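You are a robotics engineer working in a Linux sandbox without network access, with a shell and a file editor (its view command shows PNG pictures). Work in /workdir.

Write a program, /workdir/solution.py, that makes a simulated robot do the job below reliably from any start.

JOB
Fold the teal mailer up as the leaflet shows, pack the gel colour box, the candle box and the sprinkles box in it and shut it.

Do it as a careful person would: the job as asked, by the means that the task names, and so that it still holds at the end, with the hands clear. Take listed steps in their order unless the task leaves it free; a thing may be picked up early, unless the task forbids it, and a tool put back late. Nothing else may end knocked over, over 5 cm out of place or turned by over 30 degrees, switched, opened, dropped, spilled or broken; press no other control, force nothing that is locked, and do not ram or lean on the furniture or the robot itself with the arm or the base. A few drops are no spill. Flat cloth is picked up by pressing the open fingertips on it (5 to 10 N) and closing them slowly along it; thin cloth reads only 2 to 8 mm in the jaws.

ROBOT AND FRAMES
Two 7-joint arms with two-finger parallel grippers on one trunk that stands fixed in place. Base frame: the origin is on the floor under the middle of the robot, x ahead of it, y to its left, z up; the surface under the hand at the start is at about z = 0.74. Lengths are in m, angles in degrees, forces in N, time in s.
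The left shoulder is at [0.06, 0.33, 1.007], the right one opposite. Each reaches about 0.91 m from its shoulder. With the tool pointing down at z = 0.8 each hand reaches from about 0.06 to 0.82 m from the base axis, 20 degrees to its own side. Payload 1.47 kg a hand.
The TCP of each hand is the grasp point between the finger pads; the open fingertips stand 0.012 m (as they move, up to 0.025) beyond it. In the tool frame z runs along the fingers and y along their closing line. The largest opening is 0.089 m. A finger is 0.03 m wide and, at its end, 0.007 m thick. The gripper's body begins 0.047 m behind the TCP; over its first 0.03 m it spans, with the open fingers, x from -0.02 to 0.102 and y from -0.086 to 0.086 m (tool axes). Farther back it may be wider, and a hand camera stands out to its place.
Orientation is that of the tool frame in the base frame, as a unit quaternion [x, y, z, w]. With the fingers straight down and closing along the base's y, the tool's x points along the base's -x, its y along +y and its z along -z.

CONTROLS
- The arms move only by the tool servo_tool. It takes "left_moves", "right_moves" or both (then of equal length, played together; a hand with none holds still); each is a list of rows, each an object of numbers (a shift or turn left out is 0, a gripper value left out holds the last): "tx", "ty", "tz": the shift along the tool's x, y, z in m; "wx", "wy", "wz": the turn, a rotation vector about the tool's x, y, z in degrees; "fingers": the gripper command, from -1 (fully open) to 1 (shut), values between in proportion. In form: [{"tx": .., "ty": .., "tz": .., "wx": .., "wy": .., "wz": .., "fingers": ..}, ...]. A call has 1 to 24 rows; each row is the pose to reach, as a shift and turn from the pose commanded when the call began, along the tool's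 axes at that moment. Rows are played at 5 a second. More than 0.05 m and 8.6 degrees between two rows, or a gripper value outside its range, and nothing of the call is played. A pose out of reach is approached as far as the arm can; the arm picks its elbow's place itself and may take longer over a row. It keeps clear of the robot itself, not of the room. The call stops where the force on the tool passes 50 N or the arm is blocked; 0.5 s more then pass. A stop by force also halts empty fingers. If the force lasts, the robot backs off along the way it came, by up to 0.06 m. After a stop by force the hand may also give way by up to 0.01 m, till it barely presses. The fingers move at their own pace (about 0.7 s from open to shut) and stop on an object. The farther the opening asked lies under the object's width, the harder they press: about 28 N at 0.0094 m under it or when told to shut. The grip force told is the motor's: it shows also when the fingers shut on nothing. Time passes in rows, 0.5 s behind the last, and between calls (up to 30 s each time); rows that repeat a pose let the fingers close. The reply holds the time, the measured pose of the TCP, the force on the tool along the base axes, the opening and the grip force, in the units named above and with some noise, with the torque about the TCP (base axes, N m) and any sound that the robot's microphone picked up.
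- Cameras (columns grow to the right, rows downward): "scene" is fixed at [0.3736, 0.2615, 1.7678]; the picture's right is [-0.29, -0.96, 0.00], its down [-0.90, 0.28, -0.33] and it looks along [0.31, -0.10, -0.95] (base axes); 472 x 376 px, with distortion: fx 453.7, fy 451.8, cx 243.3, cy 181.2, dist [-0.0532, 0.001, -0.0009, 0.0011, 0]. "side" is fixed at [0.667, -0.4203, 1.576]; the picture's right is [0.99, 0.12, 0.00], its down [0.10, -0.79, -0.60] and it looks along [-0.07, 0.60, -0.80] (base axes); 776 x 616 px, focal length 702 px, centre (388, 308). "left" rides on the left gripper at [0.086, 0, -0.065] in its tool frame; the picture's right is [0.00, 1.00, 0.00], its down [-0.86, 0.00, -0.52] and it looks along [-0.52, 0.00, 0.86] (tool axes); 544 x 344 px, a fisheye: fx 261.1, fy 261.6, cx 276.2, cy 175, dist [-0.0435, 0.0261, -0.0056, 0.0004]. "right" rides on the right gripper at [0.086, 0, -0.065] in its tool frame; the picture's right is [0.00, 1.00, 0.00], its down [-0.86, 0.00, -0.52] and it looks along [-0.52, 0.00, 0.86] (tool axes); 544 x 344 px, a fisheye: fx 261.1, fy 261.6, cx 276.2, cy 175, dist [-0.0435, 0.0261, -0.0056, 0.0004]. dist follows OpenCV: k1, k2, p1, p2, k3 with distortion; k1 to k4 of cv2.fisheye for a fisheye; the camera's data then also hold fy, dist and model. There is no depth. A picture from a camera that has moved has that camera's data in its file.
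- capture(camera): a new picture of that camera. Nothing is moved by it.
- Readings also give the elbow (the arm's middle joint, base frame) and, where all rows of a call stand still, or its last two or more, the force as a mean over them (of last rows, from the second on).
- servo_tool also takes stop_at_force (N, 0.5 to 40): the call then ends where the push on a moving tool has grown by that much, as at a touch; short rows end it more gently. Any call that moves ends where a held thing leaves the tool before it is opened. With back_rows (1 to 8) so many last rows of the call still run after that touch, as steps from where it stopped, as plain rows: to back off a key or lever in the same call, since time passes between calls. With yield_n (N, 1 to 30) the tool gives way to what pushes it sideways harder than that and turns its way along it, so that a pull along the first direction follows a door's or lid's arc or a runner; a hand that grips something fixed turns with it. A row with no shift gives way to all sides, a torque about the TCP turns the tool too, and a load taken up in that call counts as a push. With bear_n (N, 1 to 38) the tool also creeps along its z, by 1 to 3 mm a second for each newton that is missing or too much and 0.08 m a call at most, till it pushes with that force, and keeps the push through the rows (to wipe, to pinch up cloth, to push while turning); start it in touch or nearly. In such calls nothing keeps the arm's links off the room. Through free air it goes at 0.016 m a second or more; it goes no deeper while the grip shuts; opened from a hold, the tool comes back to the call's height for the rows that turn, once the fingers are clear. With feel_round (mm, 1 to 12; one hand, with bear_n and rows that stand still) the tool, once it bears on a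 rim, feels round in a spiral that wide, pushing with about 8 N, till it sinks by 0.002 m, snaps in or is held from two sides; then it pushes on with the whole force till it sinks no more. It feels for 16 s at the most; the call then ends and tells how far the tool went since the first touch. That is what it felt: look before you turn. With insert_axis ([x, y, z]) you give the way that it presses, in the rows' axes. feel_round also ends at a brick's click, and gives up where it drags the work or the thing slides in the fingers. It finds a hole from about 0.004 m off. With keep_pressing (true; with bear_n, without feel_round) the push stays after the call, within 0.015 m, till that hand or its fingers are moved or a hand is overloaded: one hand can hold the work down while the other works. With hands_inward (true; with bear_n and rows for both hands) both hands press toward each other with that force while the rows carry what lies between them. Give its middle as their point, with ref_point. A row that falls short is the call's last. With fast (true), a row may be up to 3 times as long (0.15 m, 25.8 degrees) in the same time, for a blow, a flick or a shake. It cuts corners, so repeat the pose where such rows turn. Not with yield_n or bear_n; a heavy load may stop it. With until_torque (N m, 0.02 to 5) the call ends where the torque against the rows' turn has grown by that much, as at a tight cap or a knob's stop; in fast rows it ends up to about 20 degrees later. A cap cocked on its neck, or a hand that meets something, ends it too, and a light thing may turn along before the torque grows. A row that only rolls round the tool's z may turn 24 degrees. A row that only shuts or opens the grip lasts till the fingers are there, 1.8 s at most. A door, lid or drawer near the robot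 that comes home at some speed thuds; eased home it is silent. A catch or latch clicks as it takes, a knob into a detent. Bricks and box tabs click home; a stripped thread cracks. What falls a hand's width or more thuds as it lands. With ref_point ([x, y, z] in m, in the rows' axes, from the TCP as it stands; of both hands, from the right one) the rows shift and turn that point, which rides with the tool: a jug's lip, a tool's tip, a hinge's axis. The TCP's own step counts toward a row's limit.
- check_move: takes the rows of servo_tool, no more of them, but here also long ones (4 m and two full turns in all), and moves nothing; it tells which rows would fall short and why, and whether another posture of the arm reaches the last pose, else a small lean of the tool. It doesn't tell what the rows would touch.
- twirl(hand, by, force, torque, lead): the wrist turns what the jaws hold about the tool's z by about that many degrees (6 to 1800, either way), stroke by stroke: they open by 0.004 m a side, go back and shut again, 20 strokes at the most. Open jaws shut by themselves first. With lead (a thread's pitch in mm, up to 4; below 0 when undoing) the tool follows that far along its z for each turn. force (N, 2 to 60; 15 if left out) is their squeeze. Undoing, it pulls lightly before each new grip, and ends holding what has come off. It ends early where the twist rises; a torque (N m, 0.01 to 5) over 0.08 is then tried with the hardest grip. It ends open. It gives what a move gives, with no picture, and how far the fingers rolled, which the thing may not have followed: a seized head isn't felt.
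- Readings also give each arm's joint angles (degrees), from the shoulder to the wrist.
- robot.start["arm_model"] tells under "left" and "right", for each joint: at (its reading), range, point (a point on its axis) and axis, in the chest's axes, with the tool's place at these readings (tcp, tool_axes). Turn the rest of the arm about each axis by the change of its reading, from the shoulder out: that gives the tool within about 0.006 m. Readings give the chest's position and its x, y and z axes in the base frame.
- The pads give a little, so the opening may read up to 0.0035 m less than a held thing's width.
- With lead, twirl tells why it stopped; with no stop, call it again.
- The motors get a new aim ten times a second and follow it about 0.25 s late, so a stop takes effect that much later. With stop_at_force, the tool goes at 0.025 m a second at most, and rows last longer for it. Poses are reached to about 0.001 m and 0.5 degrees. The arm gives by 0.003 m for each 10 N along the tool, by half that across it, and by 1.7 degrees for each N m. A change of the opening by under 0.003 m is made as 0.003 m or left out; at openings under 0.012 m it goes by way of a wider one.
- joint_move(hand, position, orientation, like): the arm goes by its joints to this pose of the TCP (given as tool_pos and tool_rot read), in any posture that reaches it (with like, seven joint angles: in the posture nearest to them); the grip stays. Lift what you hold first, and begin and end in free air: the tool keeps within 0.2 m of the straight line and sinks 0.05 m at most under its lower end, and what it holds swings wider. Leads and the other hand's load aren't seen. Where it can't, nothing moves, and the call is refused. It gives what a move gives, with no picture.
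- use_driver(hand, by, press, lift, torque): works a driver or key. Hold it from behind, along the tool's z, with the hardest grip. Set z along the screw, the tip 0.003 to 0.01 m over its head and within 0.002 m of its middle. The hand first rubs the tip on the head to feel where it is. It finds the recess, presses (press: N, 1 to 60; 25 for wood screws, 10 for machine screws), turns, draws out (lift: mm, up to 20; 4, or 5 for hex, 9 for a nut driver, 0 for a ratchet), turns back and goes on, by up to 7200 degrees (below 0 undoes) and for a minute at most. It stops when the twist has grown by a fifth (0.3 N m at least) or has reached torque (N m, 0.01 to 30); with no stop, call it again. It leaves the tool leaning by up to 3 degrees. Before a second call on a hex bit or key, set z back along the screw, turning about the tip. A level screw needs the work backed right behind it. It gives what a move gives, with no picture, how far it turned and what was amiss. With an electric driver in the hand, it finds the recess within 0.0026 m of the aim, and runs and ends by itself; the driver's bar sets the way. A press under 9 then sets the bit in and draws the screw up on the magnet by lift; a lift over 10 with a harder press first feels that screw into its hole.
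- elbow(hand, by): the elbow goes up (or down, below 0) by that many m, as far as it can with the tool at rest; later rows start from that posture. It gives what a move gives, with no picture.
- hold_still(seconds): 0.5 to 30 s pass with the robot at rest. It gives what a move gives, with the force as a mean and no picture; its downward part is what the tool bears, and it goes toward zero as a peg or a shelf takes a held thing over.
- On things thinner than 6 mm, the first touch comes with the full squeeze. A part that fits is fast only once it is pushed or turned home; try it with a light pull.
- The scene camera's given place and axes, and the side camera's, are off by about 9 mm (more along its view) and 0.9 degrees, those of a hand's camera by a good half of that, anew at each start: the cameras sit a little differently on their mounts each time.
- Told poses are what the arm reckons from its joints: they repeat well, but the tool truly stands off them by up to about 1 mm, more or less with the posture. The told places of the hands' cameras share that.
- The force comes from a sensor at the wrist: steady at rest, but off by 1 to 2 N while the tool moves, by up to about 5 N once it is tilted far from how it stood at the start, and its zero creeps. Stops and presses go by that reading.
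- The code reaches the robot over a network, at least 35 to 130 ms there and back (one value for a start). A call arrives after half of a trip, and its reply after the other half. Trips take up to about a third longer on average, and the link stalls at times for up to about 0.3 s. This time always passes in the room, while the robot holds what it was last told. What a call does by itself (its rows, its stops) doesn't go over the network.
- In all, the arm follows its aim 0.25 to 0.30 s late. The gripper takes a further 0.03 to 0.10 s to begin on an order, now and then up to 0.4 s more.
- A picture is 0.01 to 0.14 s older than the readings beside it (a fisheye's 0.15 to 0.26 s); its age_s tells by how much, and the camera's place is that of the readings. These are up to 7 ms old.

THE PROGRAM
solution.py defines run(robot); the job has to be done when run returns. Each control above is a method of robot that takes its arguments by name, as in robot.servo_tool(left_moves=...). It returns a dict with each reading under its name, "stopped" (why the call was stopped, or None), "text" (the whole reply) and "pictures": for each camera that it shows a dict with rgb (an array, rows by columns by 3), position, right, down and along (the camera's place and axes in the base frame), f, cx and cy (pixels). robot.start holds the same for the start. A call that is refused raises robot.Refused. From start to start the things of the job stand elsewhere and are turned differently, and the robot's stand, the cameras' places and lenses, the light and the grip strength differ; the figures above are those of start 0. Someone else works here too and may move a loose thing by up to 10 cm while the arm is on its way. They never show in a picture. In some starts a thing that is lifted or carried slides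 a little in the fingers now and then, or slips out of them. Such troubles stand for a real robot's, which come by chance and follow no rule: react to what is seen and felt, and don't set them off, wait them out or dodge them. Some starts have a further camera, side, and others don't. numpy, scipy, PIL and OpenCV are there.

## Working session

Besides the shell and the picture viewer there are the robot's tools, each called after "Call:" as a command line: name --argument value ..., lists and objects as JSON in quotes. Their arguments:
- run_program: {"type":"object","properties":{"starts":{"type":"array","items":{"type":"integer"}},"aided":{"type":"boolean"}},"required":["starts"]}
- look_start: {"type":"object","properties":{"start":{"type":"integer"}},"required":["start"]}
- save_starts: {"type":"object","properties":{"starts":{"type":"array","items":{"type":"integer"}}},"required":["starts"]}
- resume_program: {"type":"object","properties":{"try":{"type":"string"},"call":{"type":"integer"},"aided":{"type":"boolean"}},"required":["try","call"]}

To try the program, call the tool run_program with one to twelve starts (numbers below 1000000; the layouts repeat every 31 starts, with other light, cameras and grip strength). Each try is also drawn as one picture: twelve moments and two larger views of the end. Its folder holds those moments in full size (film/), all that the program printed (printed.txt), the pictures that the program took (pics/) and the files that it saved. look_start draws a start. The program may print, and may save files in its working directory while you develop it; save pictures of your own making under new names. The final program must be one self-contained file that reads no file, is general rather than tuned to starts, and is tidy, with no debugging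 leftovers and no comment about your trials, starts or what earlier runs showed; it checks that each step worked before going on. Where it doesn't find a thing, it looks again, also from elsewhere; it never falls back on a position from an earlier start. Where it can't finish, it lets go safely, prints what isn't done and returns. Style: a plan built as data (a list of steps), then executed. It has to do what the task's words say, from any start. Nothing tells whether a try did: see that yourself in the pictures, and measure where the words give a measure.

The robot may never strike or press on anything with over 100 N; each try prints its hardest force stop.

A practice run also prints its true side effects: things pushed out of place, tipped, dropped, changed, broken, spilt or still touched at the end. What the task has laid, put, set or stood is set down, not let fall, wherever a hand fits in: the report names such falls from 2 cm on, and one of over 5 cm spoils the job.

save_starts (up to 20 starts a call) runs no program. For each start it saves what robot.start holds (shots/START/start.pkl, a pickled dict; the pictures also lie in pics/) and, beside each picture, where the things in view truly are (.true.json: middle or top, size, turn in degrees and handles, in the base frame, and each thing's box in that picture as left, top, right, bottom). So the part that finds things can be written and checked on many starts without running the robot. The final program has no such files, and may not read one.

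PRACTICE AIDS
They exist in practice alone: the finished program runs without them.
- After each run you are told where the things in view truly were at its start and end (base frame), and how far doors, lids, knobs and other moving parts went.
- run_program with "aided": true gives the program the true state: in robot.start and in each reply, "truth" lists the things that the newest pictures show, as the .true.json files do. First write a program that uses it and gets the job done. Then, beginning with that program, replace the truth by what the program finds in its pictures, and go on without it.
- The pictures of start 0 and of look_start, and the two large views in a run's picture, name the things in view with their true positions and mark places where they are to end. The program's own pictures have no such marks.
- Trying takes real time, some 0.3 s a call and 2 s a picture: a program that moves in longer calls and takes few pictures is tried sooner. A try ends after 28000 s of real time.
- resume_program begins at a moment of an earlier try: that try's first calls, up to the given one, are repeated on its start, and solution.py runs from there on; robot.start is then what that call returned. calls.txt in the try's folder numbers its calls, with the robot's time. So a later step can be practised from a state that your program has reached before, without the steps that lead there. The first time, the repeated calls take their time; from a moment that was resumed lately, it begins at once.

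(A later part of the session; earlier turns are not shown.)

```bash
cd /workdir/src; ls; cat c_job.py
```

```text
a_core.py
b_1model.py
b_2vision.py
b_3things.py
b_4bench.py
c_job.py
clear.py
d_dev.py
dv
e_truth.py
edit.py
fake.py
jl
last
lg
mk
mos
rs
sm
sw
vlib.py
x.py


# ------------------------------------------------------------------------------------- steps

FRONT_WALL, BACK_WALL = ("wall", FRONT), ("wall", BACK)
TILTED, PRESSING, TUCKING = attitude(front=20), attitude(right=-12), attitude(right=60, front=25)
WALL = 9.5  # the thickness of a locked side wall
GRIP_HEIGHT = 7.5  # of the fingertips over the underside of a small box
ELBOW_ROOM = [(205, 0, 0), (205, 90, 0)]  # to be free beside the tray while the hand fetches the boxes
LOOKOUTS = [(440, -140), (480, -300), (600, -150), (380, -40)]


class Job(Bench):
    def survey(self):
        """Find the flat blank, and use it to learn how the cameras sit on their mounts."""
        stops = []
        for stands in SURVEY:
            for side, stand in zip(HAND, stands):
                self.arms.travel(side, overhead(*stand))
            stops.append(self.eyes.shoot())
        views = sum(stops, [])
        self.eyes.learn_tints(views)
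        self.eyes.develop(views)
        rough = search(views, search(stops[-1], Frame(520, 170, -90), {}, 240, 180), {}, 30, 12)
        frame, _ = fit(views, rough, {}, {"x": 20, "y": 20, "yaw": 8}, 30, self.eyes.mounts)
        require(all(agreement(stop, frame, {}) > 0.85 for stop in stops), "the flat mailer was not found")
        self.frame, self.room = frame, Room(views, frame)

    # The front and back walls

    def pry_side(self, side, front):
        """Lift the free edge of a side wall by friction and bend it till it stays up."""
        R = attitude(right=6.5 * side, front=front)
        outer = int(np.sign(R[0, 1])) * side

        def pad(x, z):
            return self.at([side * x, -14 * bool(front), z], R, 72, outer, -bool(front))

        if self.angle("inner", side) > 18:
            return
        self.approach(side, lambda: pad(259, 60))
        self.go(side, pad(259, 8))
        self.arms.tare(side)
        for z in (-0.5, -1.5, -2.5):
            self.go(side, pad(258, z), step=4)
            if self.arms.force(side)[2] > 2.5:
                break
        for radius in np.arange(69, 62, -1.5):
            self.go(side, pad(176 + radius, z), step=3)
            if side * self.frame.R[:, 0] @ self.arms.force(side) > 6.5:
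                break
        self.go(side, [pad(176 + radius * c, z + 69.5 * s) for c, s in map(cos_sin, range(4, 77, 8))])
        self.go(side, [pad(196, 86), pad(262, 86)])
        self.angles["top", side] = 4
        self.confirm(("inner", side), 29, 18)

    def take_handle(self):
        """Bend up the left inner wall, sweep it upright with one pad and pinch it."""
        if self.angle(BACK_WALL) > 25:
            return
        away = self.outward(RIGHT, self.frame.to_base([70, 0, 0]))
        aside = np.interp(self.frame.yaw, [-20, 20], [0, 1])
        R = rot(X, 34 * aside) @ rot(np.cross(away, Z), 20 * (1 - aside)) @ attitude(away)
        self.arms.travel(LEFT, self.at([-215, 0, 110], attitude(), OPEN))
        self.pin(RIGHT, [70, 0], self.frame.R.T @ R, 24)
        self.pry_side(LEFT, 0)
        R = attitude()
        sweep = [(260, 86), (260, 7), (246, 7), (240, 20), (231, 30), (215, 38), (195, 40)]
        self.go(LEFT, [self.at([-x, 0, z], R, 80 if x > 220 else 60, -1) for x, z in sweep]
                + [self.at([-178, 0, 40], R, 30)], step=30)
        self.pinch(LEFT, self.at([-178, 0, 40], R), CARD)
        self.angles.update({("outer", LEFT): 7, ("top", LEFT): 18, ("inner", LEFT): 65})
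        self.go(RIGHT, [self.raised(RIGHT, 100 * Z), BASE.pose([520, -130, 150], attitude(X))])
        self.holder = LEFT

    def drag(self):
        """Bring the blank, by its handle, to where both hands can work on it."""
        if self.angle(BACK_WALL) > 25:
            return
        self.look()
        options = [(Frame(x, y, -90 - max(0, x + 0.28 * y - 530) / 6),
                    abs(x - 485) + abs(y - 245) / 2 + 5 * max(0, self.room.edge + 135 - x))
                   for x in range(445, 526, 10) for y in range(125, 336, 10) if not 170 < y < 220]
        self.slide(LEFT, self.room.choose(options, self.footprint()))
        require(self.look() < 30, "the mailer did not follow the hand")

    def under_lid(self, end, angle):
        """The right hand's pose under the lid's wing, with the blank's tail turned up round a crease of the floor."""
        (c, s), radius = cos_sin(angle), 228 - end * HALF_DEPTH
        R = attitude(right=np.interp(angle, [30, 100], [75, 55]), front=np.interp(angle, [60, 100], [0, -8]))
        return self.at([114, end * HALF_DEPTH + radius * c + 16 * s, radius * s - 17 * c], R)

    def lift_tail(self):
        """Tip the blank up by its handle, and slip the right fingers under the lid."""
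        if self.angle(BACK_WALL) > 25:
            return
        kinked = self.angle(FRONT_WALL) > 18
        pivot, tip = ([0, -HALF_DEPTH, 0], 22) if kinked else ([0, -134, 0], 18)
        grip, rest = self.arms.aim[LEFT], self.under_lid(FRONT, 13)
        self.arms.move({LEFT: [grip, self.frame.turned(grip, pivot, X, tip)],
                        RIGHT: [self.beside(rest, [65, 0, 70]), self.beside(rest, [65, 0, 0])]}, step=30)
        self.go(RIGHT, rest, step=15)
        self.go(LEFT, self.frame.turned(grip, pivot, X, tip / 2), step=15)
        self.go(LEFT, [self.raised(LEFT, [0, 0, 0], 30)] + [self.raised(LEFT, [-15, 0, 0], OPEN)] * 2
                + [self.raised(LEFT, [-20, 0, 70], OPEN)])
        self.angles.update({("outer", LEFT): 0, ("top", LEFT): 6, ("inner", LEFT): 37})

    def kink_front(self):
        """Pin the front wall and lift the rest, so that the wall's edge is left standing off the table."""
        if self.angle(FRONT_WALL) > 18 or self.angle(BACK_WALL) > 25:
            return
        self.pin(LEFT, [35, -100], attitude(X), 22, looking=False)
        self.go(RIGHT, [self.under_lid(FRONT, a) for a in (25, 35, 45, 55, 65, 74)], step=30)
        self.go(RIGHT, [self.under_lid(FRONT, a) for a in (62, 50, 40, 31)], step=30)
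        self.go(LEFT, self.raised(LEFT, 65 * Z), step=20)
        self.go(RIGHT, [self.under_lid(FRONT, a) for a in (20, 13)], step=20)

    def raise_back(self):
        """Push the back wall well past upright and keep it there, as the card springs back."""
        R = attitude(right=42, front=-8)

        def push(angle):
            return self.behind(BACK_WALL, [80, 122], {BACK_WALL: angle}, R)

        if self.angle(BACK_WALL) > 25:
            start = self.under_lid(BACK, 22)
            self.go(RIGHT, [self.beside(start, [120, 0, 100]), self.beside(start, [70, 0, 0]), start])
        self.pin(LEFT, [50, -35], attitude(X, right=-5, front=6), 27, over=60, looking=False)
        self.angles.update({BACK_WALL: max(15, self.angle(BACK_WALL)), "lid": 8, ("wing", RIGHT): 10})
        self.confirm(FRONT_WALL, 30, 15)
        self.go(RIGHT, [self.under_lid(BACK, a) for a in range(30, 101, 10)])
        self.angles.update({"lid": 7, ("wing", RIGHT): 3})
        self.confirm(BACK_WALL, 95, 75)
        self.go(RIGHT, self.behind("lid", [100, 220], {BACK_WALL: 108, "lid": 3}, R), step=20)
        self.go(RIGHT, push(106), step=15)
        self.go(RIGHT, [push(a) for a in (114, 122, 129, 135, 141)])
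        self.arms.wait(30)
        self.go(RIGHT, [push(a) for a in (125, 110, 95)])
        self.go(RIGHT, [self.raised(RIGHT, [10, 50, 0]), self.raised(RIGHT, [140, 50, 30]),
                        self.at([215, 20, 60], attitude(right=42))], step=30)
        self.angles["lid"] = -10
        self.confirm(BACK_WALL, 72, 60)

    def pin_floor(self, side):
        """Let this hand take over holding the floor down."""
        if self.holder == side:
            return
        if self.holder:
            self.go(-side, [self.raised(-side, 30 * Z), self.at([-side * 200, -10, 100], attitude(right=35))]
                    if side == LEFT else [self.raised(LEFT, [0, -10, 70]), self.at([-35, -152, 80], attitude(X))])
        if side == LEFT:
            self.pin(LEFT, [-60, 0], attitude(-X, right=-5), 25)
        else:
            self.go(RIGHT, self.at([215, 10, 70], attitude(right=42)))
            self.pin(RIGHT, [82, 20], attitude(right=42), 30, over=25)

    def raise_front(self):
        R = attitude(X)

        def push(angle):
            return self.behind(FRONT_WALL, [-35, -122], {FRONT_WALL: angle}, R)

        self.approach(LEFT, lambda: self.at([-35, -152, 80], R))
        self.go(LEFT, self.at([-35, -152, 6], R))
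        sweep = [(143, 6), (140, 11), (133, 23), (125, 33), (115, 42), (99, 51), (81, 55)]
        self.go(LEFT, [self.at([-35, -y, z], R) for y, z in sweep], step=12)
        self.go(LEFT, [push(a) for a in (100, 110, 120, 130, 138)])
        self.arms.wait(30)
        self.go(LEFT, [push(a) for a in (125, 110, 95)] + [self.at([-35, -100, z], R) for z in (60, 100)])
        self.confirm(FRONT_WALL, 80, 65)

    # The ears

    def lay_handle_back(self):
        R = attitude(-X, right=-8)
        self.turn_hand(LEFT, R)
        way = [(165, 110), (165, 52), (195, 48), (212, 34), (222, 18), (226, 8)]
        self.go(LEFT, [self.at([-x, -10, z], R) for x, z in way], step=20)
        self.go(LEFT, [self.at([-215, -10, z], R) for z in (40, 100)], step=20)
        self.angles.update({("top", LEFT): 3, ("inner", LEFT): 18})
        self.look()

    def fold_ear(self, side, end):
        ear = "ear", side, end
        R = attitude(side * X, right=side * (24 if end == BACK else 12), front=24 if end == BACK else 0)

        def push(angle):
            x, y = np.interp(angle, [0, 70, 140], [161, 149, 145]), np.interp(angle, [70, 130], [107, 88])
            return self.behind(ear, [side * x, end * y], {ear: angle}, R)

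        if self.angle(ear) > 72:
            return
        start = self.beside(push(0), [0, end * 14, 0])
        if end == BACK:
            self.go(side, [self.at([side * 215, 0, 100], R), self.beside(start, [side * 45, 0, 45]), start])
        else:
            self.go(side, [self.beside(start, [0, 0, 60]), start])
        self.go(side, [push(a) for a in range(0, 161, 16)])
        self.arms.wait(3)
        self.go(side, [push(135), push(115), self.beside(push(100), [side * 25, -22 * (end == BACK), 60])], step=20)
        self.confirm(ear, 88, 72)

    # The side walls

    def pry_right(self):
        self.go(RIGHT, self.at([215, -60, 120], attitude(X + Y, front=15), OPEN))
        self.pry_side(RIGHT, 26)

    def pull_walls_up(self):
        """Draw the front and back walls upright with a fingertip on each right ear, and clamp the left ears."""
        R = attitude(X)
        self.go(RIGHT, [self.at(tip, R, OPEN) for tip in ([215, -20, 110], [108, 5, 110], [108, 5, 88])])
        self.go(RIGHT, [self.at([108, 5, 70], R, OPEN), self.at([108, -3, 58], R, 42)], step=4)
        self.angles.update({FRONT_WALL: 87, BACK_WALL: 87})
        self.go(LEFT, self.raised(LEFT, 105 * Z))
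        other_way_round = self.frame.origin[1] < 200  # this hold is near the ends of the wrist's roll
        self.turn_hand(LEFT, rot(Z, 35 * other_way_round) @ HOLDING)
        self.clamp(LEFT, 2, 6.2, CARD)
        self.go(RIGHT, self.raised(RIGHT, 50 * Z, OPEN))
        self.turn_hand(RIGHT, attitude(front=17))
        self.slide(LEFT, self.room_near(535, 130 if other_way_round else 210, -103))
        self.bear_down(LEFT, self.arms.aim[LEFT], 18)

    def hold_right_wall(self):
        self.turn_hand(RIGHT, HOLDING)
        self.clamp(RIGHT, 2, 30, WALL)
        self.let_go(LEFT)
        self.turn_hand(LEFT, attitude(front=17))
        self.slide(RIGHT, self.room_near(555, 120, -97))
        self.bear_down(RIGHT, self.arms.aim[RIGHT], 18)

    def rolling(self, side, x, z, lean=0, width=0):
        """The pose with the back of the inner fingertip this far from the middle and this high."""
        turn = rot(Y, side * lean)
        return self.at([side * x, 0, z] + 7 * side * turn[:, 0], turn @ attitude(front=17), width, -side)

    def astride(self, side, inner, outer):
        """The pose with the tips of the two pads at these (distance from the middle, height)."""
        (dx, dz), (x, z) = np.subtract(outer, inner), np.add(outer, inner) / 2
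        return self.at([side * x, 0, z], rot(Y, -side * np.degrees(np.arctan2(dz, dx))) @ TILTED, np.hypot(dx, dz))

    def raise_side(self, side):
        """Lift the side wall over the ears, and end with a finger on either side of it."""
        self.look()
        for step, way in ((48, [(262, 100), (262, 10)]),
                          (15, [(247, 10), (240, 20, 5), (231, 30, 15), (215, 32, 30), (198, 28, 42), (184, 26, 45)]),
                          (15, [(174, 44, 38), (161, 62, 25)]),
                          (15, [(146, 77, 15), (122, 89, 8)]),
                          (8, [(106, 93, 0, 30), (96, 95, 0, 74), (90, 96, 25, 74), (80, 98, 47, 74)])):
            self.go(side, [self.rolling(side, *point) for point in way], step=step)
        self.go(side, [self.astride(side, (67, 93), (118, 40)), self.astride(side, (65, 87), (116, 39))], step=8)
        self.angles.update({("top", side): 14, ("inner", side): 70})
        self.confirm(("outer", side), 90, 70)

    def roll_side(self, side):
        """Close the inner wall down over the ears and press its tabs home in the floor."""
        def press(width):
            self.go(side, self.astride(side, (97, 28), (111, 28)), step=6, turn=5)
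            self.go(side, [self.at([side * 104.8, 0, 23], TILTED, width)] * 2)
            self.go(side, [self.at([side * 104.8, 0, 12], TILTED, width)] * 2, step=4)
            for force in (24, 30, 35, 39, 42, 42, 43, 43):
                if "click" not in self.arms.heard or self.arms.force(side)[2] < 37:
                    self.press_harder(side, force)
            return "click" in self.arms.heard

        self.go(side, [self.astride(side, *tips) for tips in (
            ((66, 78), (114, 38)), ((68, 58), (113, 36)), ((80, 40), (112, 32)))], step=6, turn=5)
        self.arms.heard, self.arms.zero[side] = "", np.zeros(3)
        require(any(map(press, (8, 7, 9))), "the tabs did not click")
        self.locked |= {(name, side) for name in ("outer", "top", "inner")} | {("ear", side, FRONT), ("ear", side, BACK)}
        self.angles.update(dict.fromkeys(self.locked, 90))

    def set_tray(self, free=()):
        """Bring the tray near, with these points beside it free, unless it stands there."""
        self.turn_hand(LEFT, attitude(-X, right=-55))
        goal = self.room_near(480, 130, -90, free, farthest=230)
        if self.holder != RIGHT:
            self.look()
            if np.linalg.norm(goal.origin - self.frame.origin) < 30 and abs(wrap(goal.yaw - self.frame.yaw)) < 8:
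                return
            self.turn_hand(RIGHT, HOLDING)
            self.clamp(RIGHT, 2, 30, WALL)
        self.go(RIGHT, self.arms.measured(RIGHT)._replace(width=0))
        self.slide(RIGHT, goal)
        self.let_go(RIGHT)

    # Packing

    def find(self, name):
        """Where a small box lies, and on what; the hand looks from one place after another."""
        item = ITEMS[name]
        for x, y in LOOKOUTS + [self.frame.to_base([0, -40, 0])[:2]]:
            self.go(RIGHT, overhead(x, y, 190, 150))
            for view in self.eyes.views(("right", "scene")):
                place = locate(view, item, BOARD, [540, -70], 420)
                if place:
                    return place, footing(view, item, place)
        raise Failed(f"the {name} was not found")

    def grip_on(self, item, place, foot):
        R = attitude(X, right=8)
        if place.R[:, 0] @ rot(Z, 75) @ self.outward(RIGHT, place.origin) < 0:
            R = rot(Z, 180) @ R
        return place.pose([0, 0, foot + GRIP_HEIGHT], R, item.width)

    def in_tray(self, place):
        return np.all(np.abs(self.frame.to_local(place.origin)[:2]) < [80, 40])

    def pick(self, name):
        item = ITEMS[name]
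        place, foot = self.find(name)
        if self.in_tray(place):
            return
        for height in (70, 35):
            self.go(RIGHT, shifted(self.grip_on(item, place, foot), height * Z, 80))
            view, = self.eyes.views(["right"])
            place = locate(view, item, foot, place.origin, 150)
            require(place, f"the {name} is no longer where it was seen")
            foot = footing(view, item, place)
        grip = self.grip_on(item, place, foot)._replace(width=item.width + 20)
        self.go(RIGHT, [shifted(grip, 35 * Z), shifted(grip, 24 * Z)])
        require(not self.arms.feel(RIGHT, grip, 7), f"the fingers met something beside the {name}")
        self.go(RIGHT, [grip._replace(width=item.width - 12)] * 3)
        require(abs(self.arms.width(RIGHT) - item.width) < 4, f"the fingers missed the {name}")

    def put_in(self, name, x):
        """Set the box down in the tray, this far to the right of the middle."""
        item, opening = ITEMS[name], self.arms.aim[RIGHT].width

        def over(x, y, z, turn=0):
            return self.at([x, y, z], rot(Z, turn) @ HOLDING, item.width)._replace(width=opening)

        if opening > item.width:
            return
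        self.go(RIGHT, [self.raised(RIGHT, 25 * Z), over(290, -15, 40, -40)], step=30, carrying=True)
        self.look()
        self.go(RIGHT, [over(190, -10, 92), over(x, 0, 92)], step=30, carrying=True)
        self.look()
        tip = self.arms.aim[RIGHT].p + tip_reach(item.width) * self.arms.aim[RIGHT].R[:, 2]
        held = locate(*self.eyes.views(["right"]), item, 92 - GRIP_HEIGHT, tip, 60)
        y = 4 - ((held.origin - tip) @ self.frame.R[:, 1] if held else 0)
        require(self.arms.width(RIGHT) > item.width - 5, f"the {name} slipped out")
        self.go(RIGHT, [over(x, y, 92), over(x, y, 42)], step=30, carrying=True)
        require(self.arms.feel(RIGHT, over(x, y, CARD), 3), "the floor of the mailer was not felt")
        self.go(RIGHT, [self.raised(RIGHT, z * Z, item.width + 5) for z in (0, 0, 30)], step=15)
        self.go(RIGHT, self.at([0, -5, 90], HOLDING, 70))

    def seen_in_tray(self, name):
        """Where the box lies in the tray, in the mailer's frame."""
        for x in (0, -40, 40):
            self.go(RIGHT, self.at([x, -10, 130], HOLDING, OPEN))
            place = locate(*self.eyes.views(["right"]), ITEMS[name], CARD, self.frame.origin, 120)
            if place and self.in_tray(place):
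                return self.frame.to_local(place.origin)
        raise Failed(f"the {name} is not in the mailer")

    def push_aside(self, name, goal):
        """Push the box on till its middle is at X = `goal`, which leaves a gap at the wall for the lid's wing."""
        side, offset = np.sign(goal), ITEMS[name].width / 2 + 7
        for _ in range(2):
            x, y, _ = self.seen_in_tray(name)
            if side * (goal - x) < 3 or side * x < -30:
                return
            start, end = x - side * (offset + 10), goal - side * offset
            self.go(RIGHT, [self.at([start, y, z], HOLDING) for z in (90, 30)])
            if not self.arms.feel(RIGHT, self.at([start, y, 15], HOLDING), 5):
                self.go(RIGHT, [self.at([x, y, 15], HOLDING) for x in (end, end, end - side * 9)], step=8)
            self.go(RIGHT, self.raised(RIGHT, 80 * Z))

    def pinch_lid(self):
        def grip(width=0):
            turn, shift = folded(self.angles)["lid"]
            return self.at(turn @ [-78, 222, CARD / 2] + shift, attitude(-X, right=-55), width)

        self.go(RIGHT, self.at([150, -40, 170], HOLDING))
        self.approach(LEFT, lambda: backed(grip(50), 90))
        self.go(LEFT, [backed(grip(50), 80), grip(40)], step=20)
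        self.pinch(LEFT, grip(), CARD)
        self.go(LEFT, self.at([-78, HALF_DEPTH, 157], attitude(-X, right=-55)), step=5)
        self.angles["lid"] = 90 - self.angle(BACK_WALL)
        self.holder = LEFT

    def fold_flap(self):
        def push(angle):
            R = attitude(X, right=30, front=np.interp(angle, [0, 90, 165], [-3, 10, 30]))
            return self.behind("flap", [20, 264.5 + 50], {"flap": angle}, R)

        self.turn_hand(RIGHT, attitude(X, right=30))
        self.look()
        start = self.beside(push(0), 14 * Y)
        self.go(RIGHT, [self.beside(start, [200, 10, 20]), start])
        self.go(RIGHT, [push(a) for a in range(0, 145, 12)])
        self.arms.wait(15)
        self.go(RIGHT, [push(a) for a in (125, 105, 80)] + [self.beside(push(80), [120, -20, 40])])
        self.confirm("flap", 85, 68)

    def fold_wing(self, side):
        wing = "wing", side

        def push(angle):
            R = attitude(side * X, right=side * 60, front=np.interp(angle, [0, 90, 160], [-5, 5, 25]))
            return self.behind(wing, [side * (96.3 + 47), 202], {wing: angle}, R)

        start = self.beside(push(0), 14 * Y)
        self.go(side, [self.beside(start, [side * 90, -40, 40]), self.beside(start, [side * 60, 0, 20]), start])
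        self.go(side, [push(a) for a in range(0, 161, 16)])
        self.arms.wait(8)
        self.go(side, [push(a) for a in (135, 115, 95)] + [self.beside(push(95), [side * 70, 0, 20])])
        self.confirm(wing, 90, 76)

    def hold_beside_wing(self):
        R = attitude(-Y, front=20)
        self.turn_hand(RIGHT, R)
        self.go(RIGHT, self.at([150, -60, 110], R, 50))
        self.clamp(RIGHT, -22, 30, WALL, R)
        self.let_go(LEFT)
        self.look("lid")

    def lower_lid(self):
        """Ride the crease between lid and flap down, till the wings have entered the tray."""
        def on_crease(angle, press):
            turn, shift = folded({**self.angles, "lid": angle})["lid"]
            return self.at(turn @ [-30, 264.5, CARD / 2] + shift + (CARD / 2 - press) * Z, PRESSING)

        self.turn_hand(LEFT, PRESSING)
        self.approach(LEFT, lambda: [self.beside(on_crease(0, 0), [-150, 0, 40]), on_crease(self.angle("lid"), -30)])
        start = self.angle("lid")
        self.go(LEFT, on_crease(start, -8))
        self.go(LEFT, [on_crease(a, 2) for a in np.linspace(start, max(start, 5), 4)], step=4)
        if self.holder == RIGHT:
            self.let_go(RIGHT)
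            self.go(RIGHT, self.at([190, -80, 130], attitude(-Y, front=20)))
        self.turn_hand(RIGHT, TUCKING)
        self.go(LEFT, [on_crease(a, 2) for a in np.linspace(max(start, 5), 54, 11)])
        self.confirm("lid", 53, 42)

    def on_lid(self, angle, radius=35, R=PRESSING):
        return shifted(self.behind("lid", [0, 134.8 + radius], {"lid": angle}, R), -4 * Z)

    def hold_lid(self):
        """Slide the left fingertips down to near the hinge, where they bear hard enough to steady the tray."""
        R = attitude(right=-12, front=-25)
        self.approach(LEFT, lambda: [self.on_lid(52, 130, R), self.on_lid(53, 90, R), self.on_lid(54)], step=10, turn=5)

    def tuck(self):
        """Keep the flap bent in with the right hand while the left brings its edge down behind the front wall."""
        def on_flap(lid, flap, radius):
            return self.behind("flap", [10, 264.5 + radius], {"lid": lid, "flap": flap}, TUCKING)

        lid, flap = self.angle("lid"), self.angle("flap")
        start = on_flap(lid, flap - 22, 42)
        self.go(RIGHT, [self.beside(start, [190, -20, 10]), self.beside(start, [0, -20, 10]), start])
        self.go(RIGHT, [on_flap(lid, a, 42) for a in np.linspace(flap - 10, 118, 6)])
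        self.angles["flap"] = 114
        self.look()
        course = [(58, 118, 40), (62, 118, 37), (66, 117, 33), (70, 114, 28), (75, 110, 24)]
        self.arms.move({LEFT: [self.on_lid(stage[0]) for stage in course],
                        RIGHT: [on_flap(*stage) for stage in course]}, step=4)
        self.go(RIGHT, [self.raised(RIGHT, [0, -40, 5]), self.raised(RIGHT, [130, -40, 160])], step=20)
        self.angles["lid"] = 72
        self.confirm("flap", 100, 92)

    def press_home(self):
        self.go(LEFT, self.on_lid(82), step=4)
        self.bear_down(LEFT, self.on_lid(86), 24)
        self.go(LEFT, [shifted(self.arms.measured(LEFT), height * Z, 0) for height in (0, 0, 100)], step=15)
        self.angles["flap"] = 89

    def inspect(self):
        """See from the side that the lid has stayed down."""
        self.turn_hand(RIGHT, attitude())
        self.view_from(LEFT, 100, 45)
        self.confirm("lid", 90, 84)


PLAN = [
    ("find the mailer", [(Job.survey,)]),
    ("raise the back wall", [(Job.take_handle,), (Job.drag,), (Job.lift_tail,), (Job.kink_front,), (Job.raise_back,)]),
    ("raise the front wall", [(Job.pin_floor, RIGHT), (Job.raise_front,)]),
    ("fold the left ears in", [(Job.pin_floor, RIGHT), (Job.lay_handle_back,),
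                               (Job.fold_ear, LEFT, BACK), (Job.fold_ear, LEFT, FRONT)]),
    ("fold the right ears in", [(Job.pin_floor, LEFT), (Job.fold_ear, RIGHT, BACK), (Job.fold_ear, RIGHT, FRONT)]),
    ("lock the right side wall", [(Job.pin_floor, LEFT), (Job.pry_right,), (Job.pull_walls_up,),
                                  (Job.raise_side, RIGHT), (Job.roll_side, RIGHT), (Job.let_go, RIGHT)]),
    ("lock the left side wall", [(Job.hold_right_wall,), (Job.raise_side, LEFT), (Job.roll_side, LEFT),
                                 (Job.let_go, LEFT)]),
    ("set the tray in place", [(Job.set_tray, ELBOW_ROOM)]),
    ("pack the gel colour box", [(Job.pick, "gel colour box"), (Job.put_in, "gel colour box", -24),
                                 (Job.push_aside, "gel colour box", -60)]),
    ("pack the candle box", [(Job.pick, "candle box"), (Job.put_in, "candle box", 24),
                             (Job.push_aside, "candle box", 62)]),
    ("pack the sprinkles box", [(Job.pick, "sprinkles box"), (Job.put_in, "sprinkles box", 2),
                                (Job.seen_in_tray, "sprinkles box")]),
    ("fold the flap and the right wing", [(Job.set_tray,), (Job.pinch_lid,), (Job.fold_flap,), (Job.fold_wing, RIGHT)]),
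    ("fold the left wing", [(Job.hold_beside_wing,), (Job.fold_wing, LEFT)]),
    ("shut the lid", [(Job.lower_lid,), (Job.hold_lid,), (Job.tuck,), (Job.press_home,), (Job.inspect,)]),
]


def carry_out(job, name, steps):
    """Do one part of the plan; after a mishap let go, look again and begin that part anew."""
    for attempt in range(3):
        try:
            if attempt and job.frame:
                job.take_stock()
            for action, *arguments in steps:
                action(job, *arguments)
            return True
        except (Failed, job.arms.robot.Refused) as trouble:
            print(f"Could not {name}: {trouble}")
            job.withdraw()
    return False


def run(robot):
    job = Job(robot)
    for number, (name, steps) in enumerate(PLAN):
        if not carry_out(job, name, steps):
            print("Not done: " + "; ".join(name for name, _ in PLAN[number:]))
            return
    print("The mailer is folded, packed and shut.")
```

```bash
cd /workdir/src; cat b_3things.py; cat a_core.py
```

```text
# ------------------------------------------------------------------------------- small boxes

Item = namedtuple("Item", "length width height colour")
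ITEMS = {
    "gel colour box": Item(95, 50, 18, "white"),
    "candle box": Item(90, 46, 19, "yellow"),
    "sprinkles box": Item(80, 52, 20, "pink"),
}
BOARD = 8.0


def print_colours(view):
    """Where the picture is white, yellow and pink."""
    red, green, blue = np.moveaxis(view.balanced, -1, 0)
    yellow = (blue < 0.68 * green) & (green - blue > 2.1 * (red - green)) & (green < 1.1 * red) & (red > 0.3)
    pink = (red > 1.15 * green) & (blue > green) & (blue < red) & (red > 0.3)
    white = (blue > 0.84 * green) & (green > 0.9 * red) & (green < 1.15 * red) & (green > 0.5)
    return {"white": white, "yellow": yellow, "pink": pink}


def patches(view, colour):
    """The convex outlines of the patches of this colour, each with and without the glare beside it."""
    colours = print_colours(view)
    others = np.any([mask for name, mask in colours.items() if name not in (colour, "white")], axis=0)
    brightness = view.balanced[..., 1]
    masks = ([colours[colour] & (brightness > least) for least in (0.5, 0.65, 0.85)] if colour == "white"
             else [colours[colour], colours[colour] | (brightness > 0.85) & ~view.wood])
    for mask in masks:
        mask = cv2.morphologyEx(np.uint8(mask), cv2.MORPH_OPEN, np.ones((3, 3)))
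        mask = cv2.morphologyEx(mask, cv2.MORPH_CLOSE, np.ones((7, 7)))
        for contour in cv2.findContours(mask, cv2.RETR_EXTERNAL, cv2.CHAIN_APPROX_SIMPLE)[0]:
            hull = cv2.convexHull(contour)[:, 0]
            if cv2.contourArea(hull) > 400:
                within = cv2.fillConvexPoly(np.zeros_like(mask), hull, 1) > 0
                if colours[colour][within].mean() > max(0.25, 3 * others[within].mean()):
                    yield hull


def box_edges(item):
    """Points along the upper and lower edges of a small box."""
    corners = mirrored([(item.length / 2, -item.width / 2), (item.length / 2, item.width / 2)], 0)
    ring = np.r_[corners, trace(corners, 20)[0]]
    return np.concatenate([np.c_[ring, np.full(len(ring), z)] for z in (0, item.height)])


def locate(view, item, foot, near, distance):
    """Where the box lies within this distance of `near`, given the height of its underside; None if it is not seen."""
    offsets = np.stack(np.meshgrid(*[np.linspace(-distance, distance, 61)] * 2, [0]), -1).reshape(-1, 3)
    spots = [*near[:2], TABLE + foot + item.height] + offsets
    pixels, edges = view.project(spots), box_edges(item) + foot * Z
    ways = np.array(cos_sin(np.arange(0, 360, 10)))
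    best, least = None, 2.5

    def misses(place, hull):
        scale = view.focal[0] / np.linalg.norm(Frame(*place).to_base(foot * Z) - view.position)
        gaps = (view.project(Frame(*place).to_base(edges)) @ ways).max(axis=0) - (hull @ ways).max(axis=0)
        return (gaps - np.clip(gaps.mean(), -1.5, 1.5)) / scale

    for hull in patches(view, item.colour):
        nearest = np.linalg.norm(pixels - (hull.min(axis=0) + hull.max(axis=0)) / 2, axis=1).argmin()
        if cv2.pointPolygonTest(hull, tuple(pixels[nearest]), False) < 0:
            continue
        guess = min(([*spots[nearest, :2], yaw] for yaw in range(0, 180, 15)),
                    key=lambda place: np.abs(misses(place, hull)).mean())
        if np.abs(misses(guess, hull)).mean() < 14:
            result = least_squares(misses, guess, args=(hull,), loss="soft_l1")
            if np.abs(result.fun).mean() < least:
                best, least = Frame(*result.x), np.abs(result.fun).mean()
    return best


def footing(view, item, place):
    """The height of what the box lies on, by what shows round it: the table, the mailer or the board."""
    ring = view.project(place.to_base(box_edges(item) * [1.2, 1.4, 0] + BOARD / 2 * Z))
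    if sample(view.teal, ring).mean() > 0.5:
        return CARD
    return 0 if sample(view.wood, ring).mean() > 0.75 else BOARD


# ------------------------------------------------------------------------- room on the table

class Room:
    """The table's front edge, and how far each spot is from the other things on the table."""

    CORNER, CELL = np.array([100, -500]), 4

    def __init__(self, views, frame):
        x, y = np.meshgrid(self.CORNER[0] + self.CELL * np.arange(230), self.CORNER[1] + self.CELL * np.arange(320))
        spots = np.stack([x, y, np.full(x.shape, TABLE)], -1)
        redness = [-sample(view.contrast, view.project(spots[100:250])) for view in views]
        rises = np.median(np.diff(redness), axis=1).sum(axis=0)
        self.edge = x[0, 20 + np.convolve(rises, [1, 2, 1], "same")[20:85].argmax()] + self.CELL / 2
        free = np.zeros(x.shape, np.uint8)
        outline = self.cells(SHAPE.place(frame, {})[0])
        for i in range(len(PANELS)):
            cv2.fillPoly(free, [np.int32(outline[SHAPE.panel == i])], 1)
        seen_bare = sum(sample(cv2.erode(np.uint8(view.wood), np.ones((3, 3))), view.project(spots)) for view in views)
        free |= cv2.morphologyEx(np.uint8(seen_bare > 1.5), cv2.MORPH_OPEN, np.ones((3, 3)))
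        free = cv2.morphologyEx(free | (x < self.edge + 10), cv2.MORPH_CLOSE, np.ones((5, 5)))
        outside, inside = (cv2.distanceTransform(mask, cv2.DIST_L2, 5) for mask in (free, 1 - free))
        self.clearance = self.CELL * (outside - inside)

    def cells(self, points):
        return (points[..., :2] - self.CORNER) / self.CELL

    def crowding(self, frames, footprint):
        """By how much the footprint comes too near other things, at the worst of these places."""
        points = np.concatenate([frame.to_base(footprint) for frame in frames])
        return max(0, 15 - sample(self.clearance, self.cells(points)).min())

    def choose(self, options, footprint):
        """The best of these (frame, drawback) pairs that has room for the footprint."""
        return min(options, key=lambda option: option[1] + 10 * self.crowding([option[0]], footprint))[0]

    def path(self, start, goal, footprint):
        """Places on the way from `start` to `goal`, bowed aside as far as is needed to pass other things."""
        def bowed(bow):
            return [Frame(*(start.origin + f * (goal.origin - start.origin))[:2] + np.sin(np.pi * f) * np.array(bow),
                          start.yaw + f * wrap(goal.yaw - start.yaw)) for f in np.linspace(0.1, 1, 10)]

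        def drawback(bow):
            frames = bowed(bow)
            overhang = max(0, self.edge + 90 - min(frame.origin[0] for frame in frames))
            return np.hypot(*bow) + 10 * (self.crowding(frames, footprint) + overhang)

        return bowed(min(((dx, dy) for dx in range(-80, 81, 20) for dy in range(-80, 81, 20)), key=drawback))
"""Fold the teal mailer, pack three small boxes in it and shut it.

Lengths are in mm, angles in degrees and forces in N. The mailer's frame has its origin on the
table under the middle of the floor panel, X to the right, Y toward the lid and Z up.
"""
import re
import time
from collections import namedtuple
from contextlib import suppress

import cv2
import numpy as np
from scipy.ndimage import map_coordinates
from scipy.optimize import least_squares
from scipy.spatial.transform import Rotation

X, Y, Z = np.eye(3)
LEFT, RIGHT = -1, 1
HAND = {LEFT: "left", RIGHT: "right"}
OPEN = 89.0
TABLE = 740.0
JOINT_GIVE = np.array([0.3, 1.0, 1.5, 1.1, 0.5, 0.7, 0.0])  # mrad for each N m

Pose = namedtuple("Pose", "p R width")


class Failed(Exception):
    """A step did not work."""


def require(condition, complaint):
    if not condition:
        raise Failed(complaint)


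# ---------------------------------------------------------------------------------- geometry

def unit(v):
    v = np.asarray(v, float)
    return v / np.linalg.norm(v)


def rot(axis, degrees):
    return Rotation.from_rotvec(unit(axis) * np.radians(degrees)).as_matrix()


def turn_between(A, B):
    """The rotation vector, in degrees and in A's axes, that takes A to B."""
    return Rotation.from_matrix(A.T @ B).as_rotvec(degrees=True)


def cos_sin(degrees):
    return np.cos(np.radians(degrees)), np.sin(np.radians(degrees))


def wrap(degrees, period=360):
    return (degrees + period / 2) % period - period / 2


def attitude(camera=Y, right=0.0, front=0.0):
    """Fingers down and the camera toward `camera`, then the wrist leant to the right and the front."""
    x = unit(camera)
    return rot(Y, right) @ rot(X, front) @ np.stack([x, np.cross(-Z, x), -Z], axis=1)


def tip_reach(width):
    """How far the fingertips stand beyond the TCP at this opening."""
    return np.sqrt(55.0 ** 2 - (width / 2 - 9) ** 2) - 30.04


class Frame:
    """A place and heading on the table."""

    def __init__(self, x, y, yaw):
        self.origin, self.yaw, self.R = np.array([x, y, TABLE]), yaw, rot(Z, yaw)

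    def to_base(self, points):
        return np.asarray(points, float) @ self.R.T + self.origin

    def to_local(self, points):
        return (np.asarray(points, float) - self.origin) @ self.R

    def pose(self, tip, R, width=0.0, finger=0, edge=0):
        """The tool pose that puts a point of the fingertips at `tip`.

        `finger` (-1, 0, 1 along the tool's y) picks a pad or the middle between the two, and
        `edge` (along the tool's x) picks a corner of the tip or its middle.
        """
        R = self.R @ R
        return Pose(self.to_base(tip) - R @ [15.5 * edge, finger * width / 2, tip_reach(width)], R, width)

    def touching(self, point, normal, R):
        """The tool pose in which the shut fingertips touch the card at `point`, from the side of `normal`."""
        reach = CARD / 2 + 15.5 * abs(normal @ R[:, 0]) + 7 * abs(normal @ R[:, 1])
        return self.pose(point + reach * normal, R)

    def turned(self, pose, pivot, axis, degrees):
        """`pose` carried round an axis of this frame."""
        Q, pivot = rot(self.R @ axis, degrees), self.to_base(pivot)
        return Pose(pivot + Q @ (pose.p - pivot), Q @ pose.R, pose.width)

    def carried(self, pose, other):
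        """`pose` as it stands once this frame has been moved onto `other`."""
        return Pose(other.to_base(self.to_local(pose.p)), other.R @ self.R.T @ pose.R, pose.width)


BASE = Frame(0, 0, 0)


def shifted(pose, by, width=None):
    return Pose(pose.p + by, pose.R, pose.width if width is None else width)


def backed(pose, distance):
    return shifted(pose, -distance * pose.R[:, 2])


# -------------------------------------------------------------------------------------- arms

class Chain:
    """The kinematics of one arm, from the model that the robot gives."""

    def __init__(self, start, hand):
        model = start["arm_model"][hand]
        chest, at = np.array(start["chest axes"]), np.array(start["chest position"])
        self.q0 = np.array(model["at"])
        self.low, self.high = np.array(model["range"]).T
        self.points = (np.array(model["point"]) @ chest + at) * 1000
        self.axes = np.array([unit(a @ chest) for a in np.array(model["axis"])])
        self.p0 = (np.array(model["tcp"]) @ chest + at) * 1000
        self.R0 = Rotation.from_quat(start[hand + "_tool_rot"]).as_matrix()

    def forward(self, q):
        """The tool's place and axes, and how its place and turn follow each joint."""
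        R, t, points, axes = np.eye(3), np.zeros(3), [], []
        turns = Rotation.from_rotvec(self.axes * np.radians(q - self.q0)[:, None]).as_matrix()
        for axis, point, Q in zip(self.axes, self.points, turns):
            points.append(R @ point + t)
            axes.append(R @ axis)
            t, R = t + R @ (point - Q @ point), R @ Q
        p = R @ self.p0 + t
        return p, R @ self.R0, np.cross(axes, p - points).T, np.array(axes).T

    def solve(self, pose, q, rounds=60, elbow_up=0.05):
        """Joint angles for `pose` from the guess `q`, and by how much they miss it."""
        for _ in range(rounds):
            p, R, moves, turns = self.forward(q)
            error = np.r_[(pose.p - p) / 1000, 0.3 * Rotation.from_matrix(pose.R @ R.T).as_rotvec()]
            J = np.r_[moves / 1000, 0.3 * turns, elbow_up * np.eye(7)[2:3]]
            wanted = np.r_[error, -elbow_up * np.radians(q[2])]
            change = np.degrees(np.linalg.solve(J.T @ J + 1e-4 * np.eye(7), J.T @ wanted))
            if np.abs(change).max() < 0.01:
                break
            q = q + change * min(1, 15 / np.abs(change).max())
        return q, np.linalg.norm(error) * 1000

    def posture(self, pose):
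        """The plain elbow-up posture for `pose`, and by how much it misses it."""
        wrist = backed(pose, 250).p - self.points[0]
        q = np.array([np.degrees(np.arctan2(wrist[1], wrist[0])) * self.axes[0, 2], 10, 0, 110, 0, 60, 0])
        R = self.forward(q)[1]
        roll = np.degrees(np.arctan2(R[:, 1] @ pose.R[:, 0], R[:, 0] @ pose.R[:, 0]))
        q[6] = roll * np.sign(self.axes[6] @ self.R0[:, 2])
        q, miss = self.solve(pose, q)
        q[::2] = wrap(q[::2])
        return q, miss


class Arms:
    """Both arms, driven through lists of poses in the base frame."""

    def __init__(self, robot):
        self.robot, self.reading = robot, robot.start
        self.chain = {side: Chain(robot.start, name) for side, name in HAND.items()}
        self.aim = {side: self.measured(side) for side in HAND}
        self.zero = {side: np.zeros(3) for side in HAND}
        self.heard = ""

    def read(self, side, what):
        return np.array(self.reading[f"{HAND[side]}_{what}"], float)

    def width(self, side):
        return float(self.read(side, "grip_width")) * 1000

    def measured(self, side):
        R = Rotation.from_quat(self.read(side, "tool_rot")).as_matrix()
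        return Pose(self.read(side, "tool_pos") * 1000, R, self.width(side))

    def take_aim_from_readings(self, *sides):
        for side in sides:
            self.aim[side] = self.measured(side)._replace(width=self.aim[side].width)

    def tare(self, side):
        self.zero[side] = self.read(side, "force")

    def force(self, side):
        return self.read(side, "force") - self.zero[side]

    def give(self, side, force):
        """How far an arm yields to this force on its tool."""
        levers = self.chain[side].forward(self.read(side, "joint angles"))[2] / 1000
        return levers * JOINT_GIVE @ levers.T @ force + 0.12 * force

    def row(self, side, pose):
        aim = self.aim[side]
        values = np.r_[aim.R.T @ (pose.p - aim.p) / 1000, turn_between(aim.R, pose.R),
                       np.clip(1 - 2 * pose.width / OPEN, -1, 1)]
        return dict(zip(("tx", "ty", "tz", "wx", "wy", "wz", "fingers"), map(float, values)))

    def subdivide(self, ways, step, turn):
        """Paths of equal length through each hand's poses, in rows of at most `step` and `turn`."""
        paths = {side: [self.aim[side]] for side in ways}
        for i in range(max(map(len, ways.values()))):
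            legs = {side: (paths[side][-1], way[min(i, len(way) - 1)]) for side, way in ways.items()}
            rows = max(max(np.linalg.norm(b.p - a.p) / step, np.linalg.norm(turn_between(a.R, b.R)) / turn)
                       for a, b in legs.values())
            for side, (a, b) in legs.items():
                twist = turn_between(a.R, b.R)
                for f in np.linspace(0, 1, max(1, int(np.ceil(rows - 1e-6))) + 1)[1:]:
                    R = a.R @ Rotation.from_rotvec(twist * f, degrees=True).as_matrix()
                    paths[side].append(Pose(a.p + f * (b.p - a.p), R, a.width + f * (b.width - a.width)))
        return {side: path[1:] for side, path in paths.items()}

    def move(self, ways, step=48.0, turn=8.4, carrying=False):
        """Take each hand in `ways` through its pose or list of poses, all in time with each other.

        A call also stops when card slides off the fingers, or when a jolt reaches the hand that holds
        still. Then both hands go on to where they were meant to be.
        """
        ways = {side: way if isinstance(way, list) else [way] for side, way in ways.items()}
        harmless = [HAND[side] + " hand" for side in HAND if side not in ways] + ["held thing left"] * (not carrying)
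        stops = 0
        while all(ways.values()):
            paths = self.subdivide(ways, step, turn)
            self.reading = self.robot.servo_tool(
                **{HAND[side] + "_moves": [self.row(side, pose) for pose in path[:20]] for side, path in paths.items()})
            self.heard += self.reading["text"]
            self.aim.update({side: path[:20][-1] for side, path in paths.items()})
            ways = {side: path[20:] for side, path in paths.items()}
            stopped = self.reading["stopped"]
            if stopped:
                row, stops = re.search(r"row (\d+)", stopped), stops + 1
                ways = {side: paths[side][int(row[1]) - 1:] if row and side in paths else [self.aim[side]]
                        for side in HAND}
                self.take_aim_from_readings(*HAND)
                require(row and stops < 4 and any(words in stopped for words in harmless), stopped)
            elif "out of reach" in self.reading["text"]:
                short = max(np.linalg.norm(self.aim[side].p - self.measured(side).p) for side in paths)
                self.take_aim_from_readings(*paths)
                require(short < 8, "a pose is out of reach")

    def feel(self, side, pose, force):
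        """Go slowly toward `pose`, and tell whether the hand met this force on the way."""
        rows = [self.row(side, between) for between in self.subdivide({side: [pose]}, 3, 3)[side]]
        self.reading = self.robot.servo_tool(**{HAND[side] + "_moves": rows}, stop_at_force=force)
        self.aim[side] = pose
        if self.reading["stopped"]:
            self.take_aim_from_readings(*HAND)
        return bool(self.reading["stopped"])

    def travel(self, side, pose):
        """Go to a pose in free air by the joints, ending in the plain posture."""
        chain = self.chain[side]
        like = np.clip(chain.posture(pose)[0], chain.low, chain.high)
        try:
            self.reading = self.robot.joint_move(
                hand=HAND[side], position=(pose.p / 1000).tolist(),
                orientation=Rotation.from_matrix(pose.R).as_quat().tolist(), like=like.tolist())
        except self.robot.Refused:
            self.move({side: pose})
            return
        self.take_aim_from_readings(side)
        require(not self.reading["stopped"], self.reading["stopped"])

    def wait(self, seconds):
        self.reading = self.robot.hold_still(seconds=float(seconds))
```

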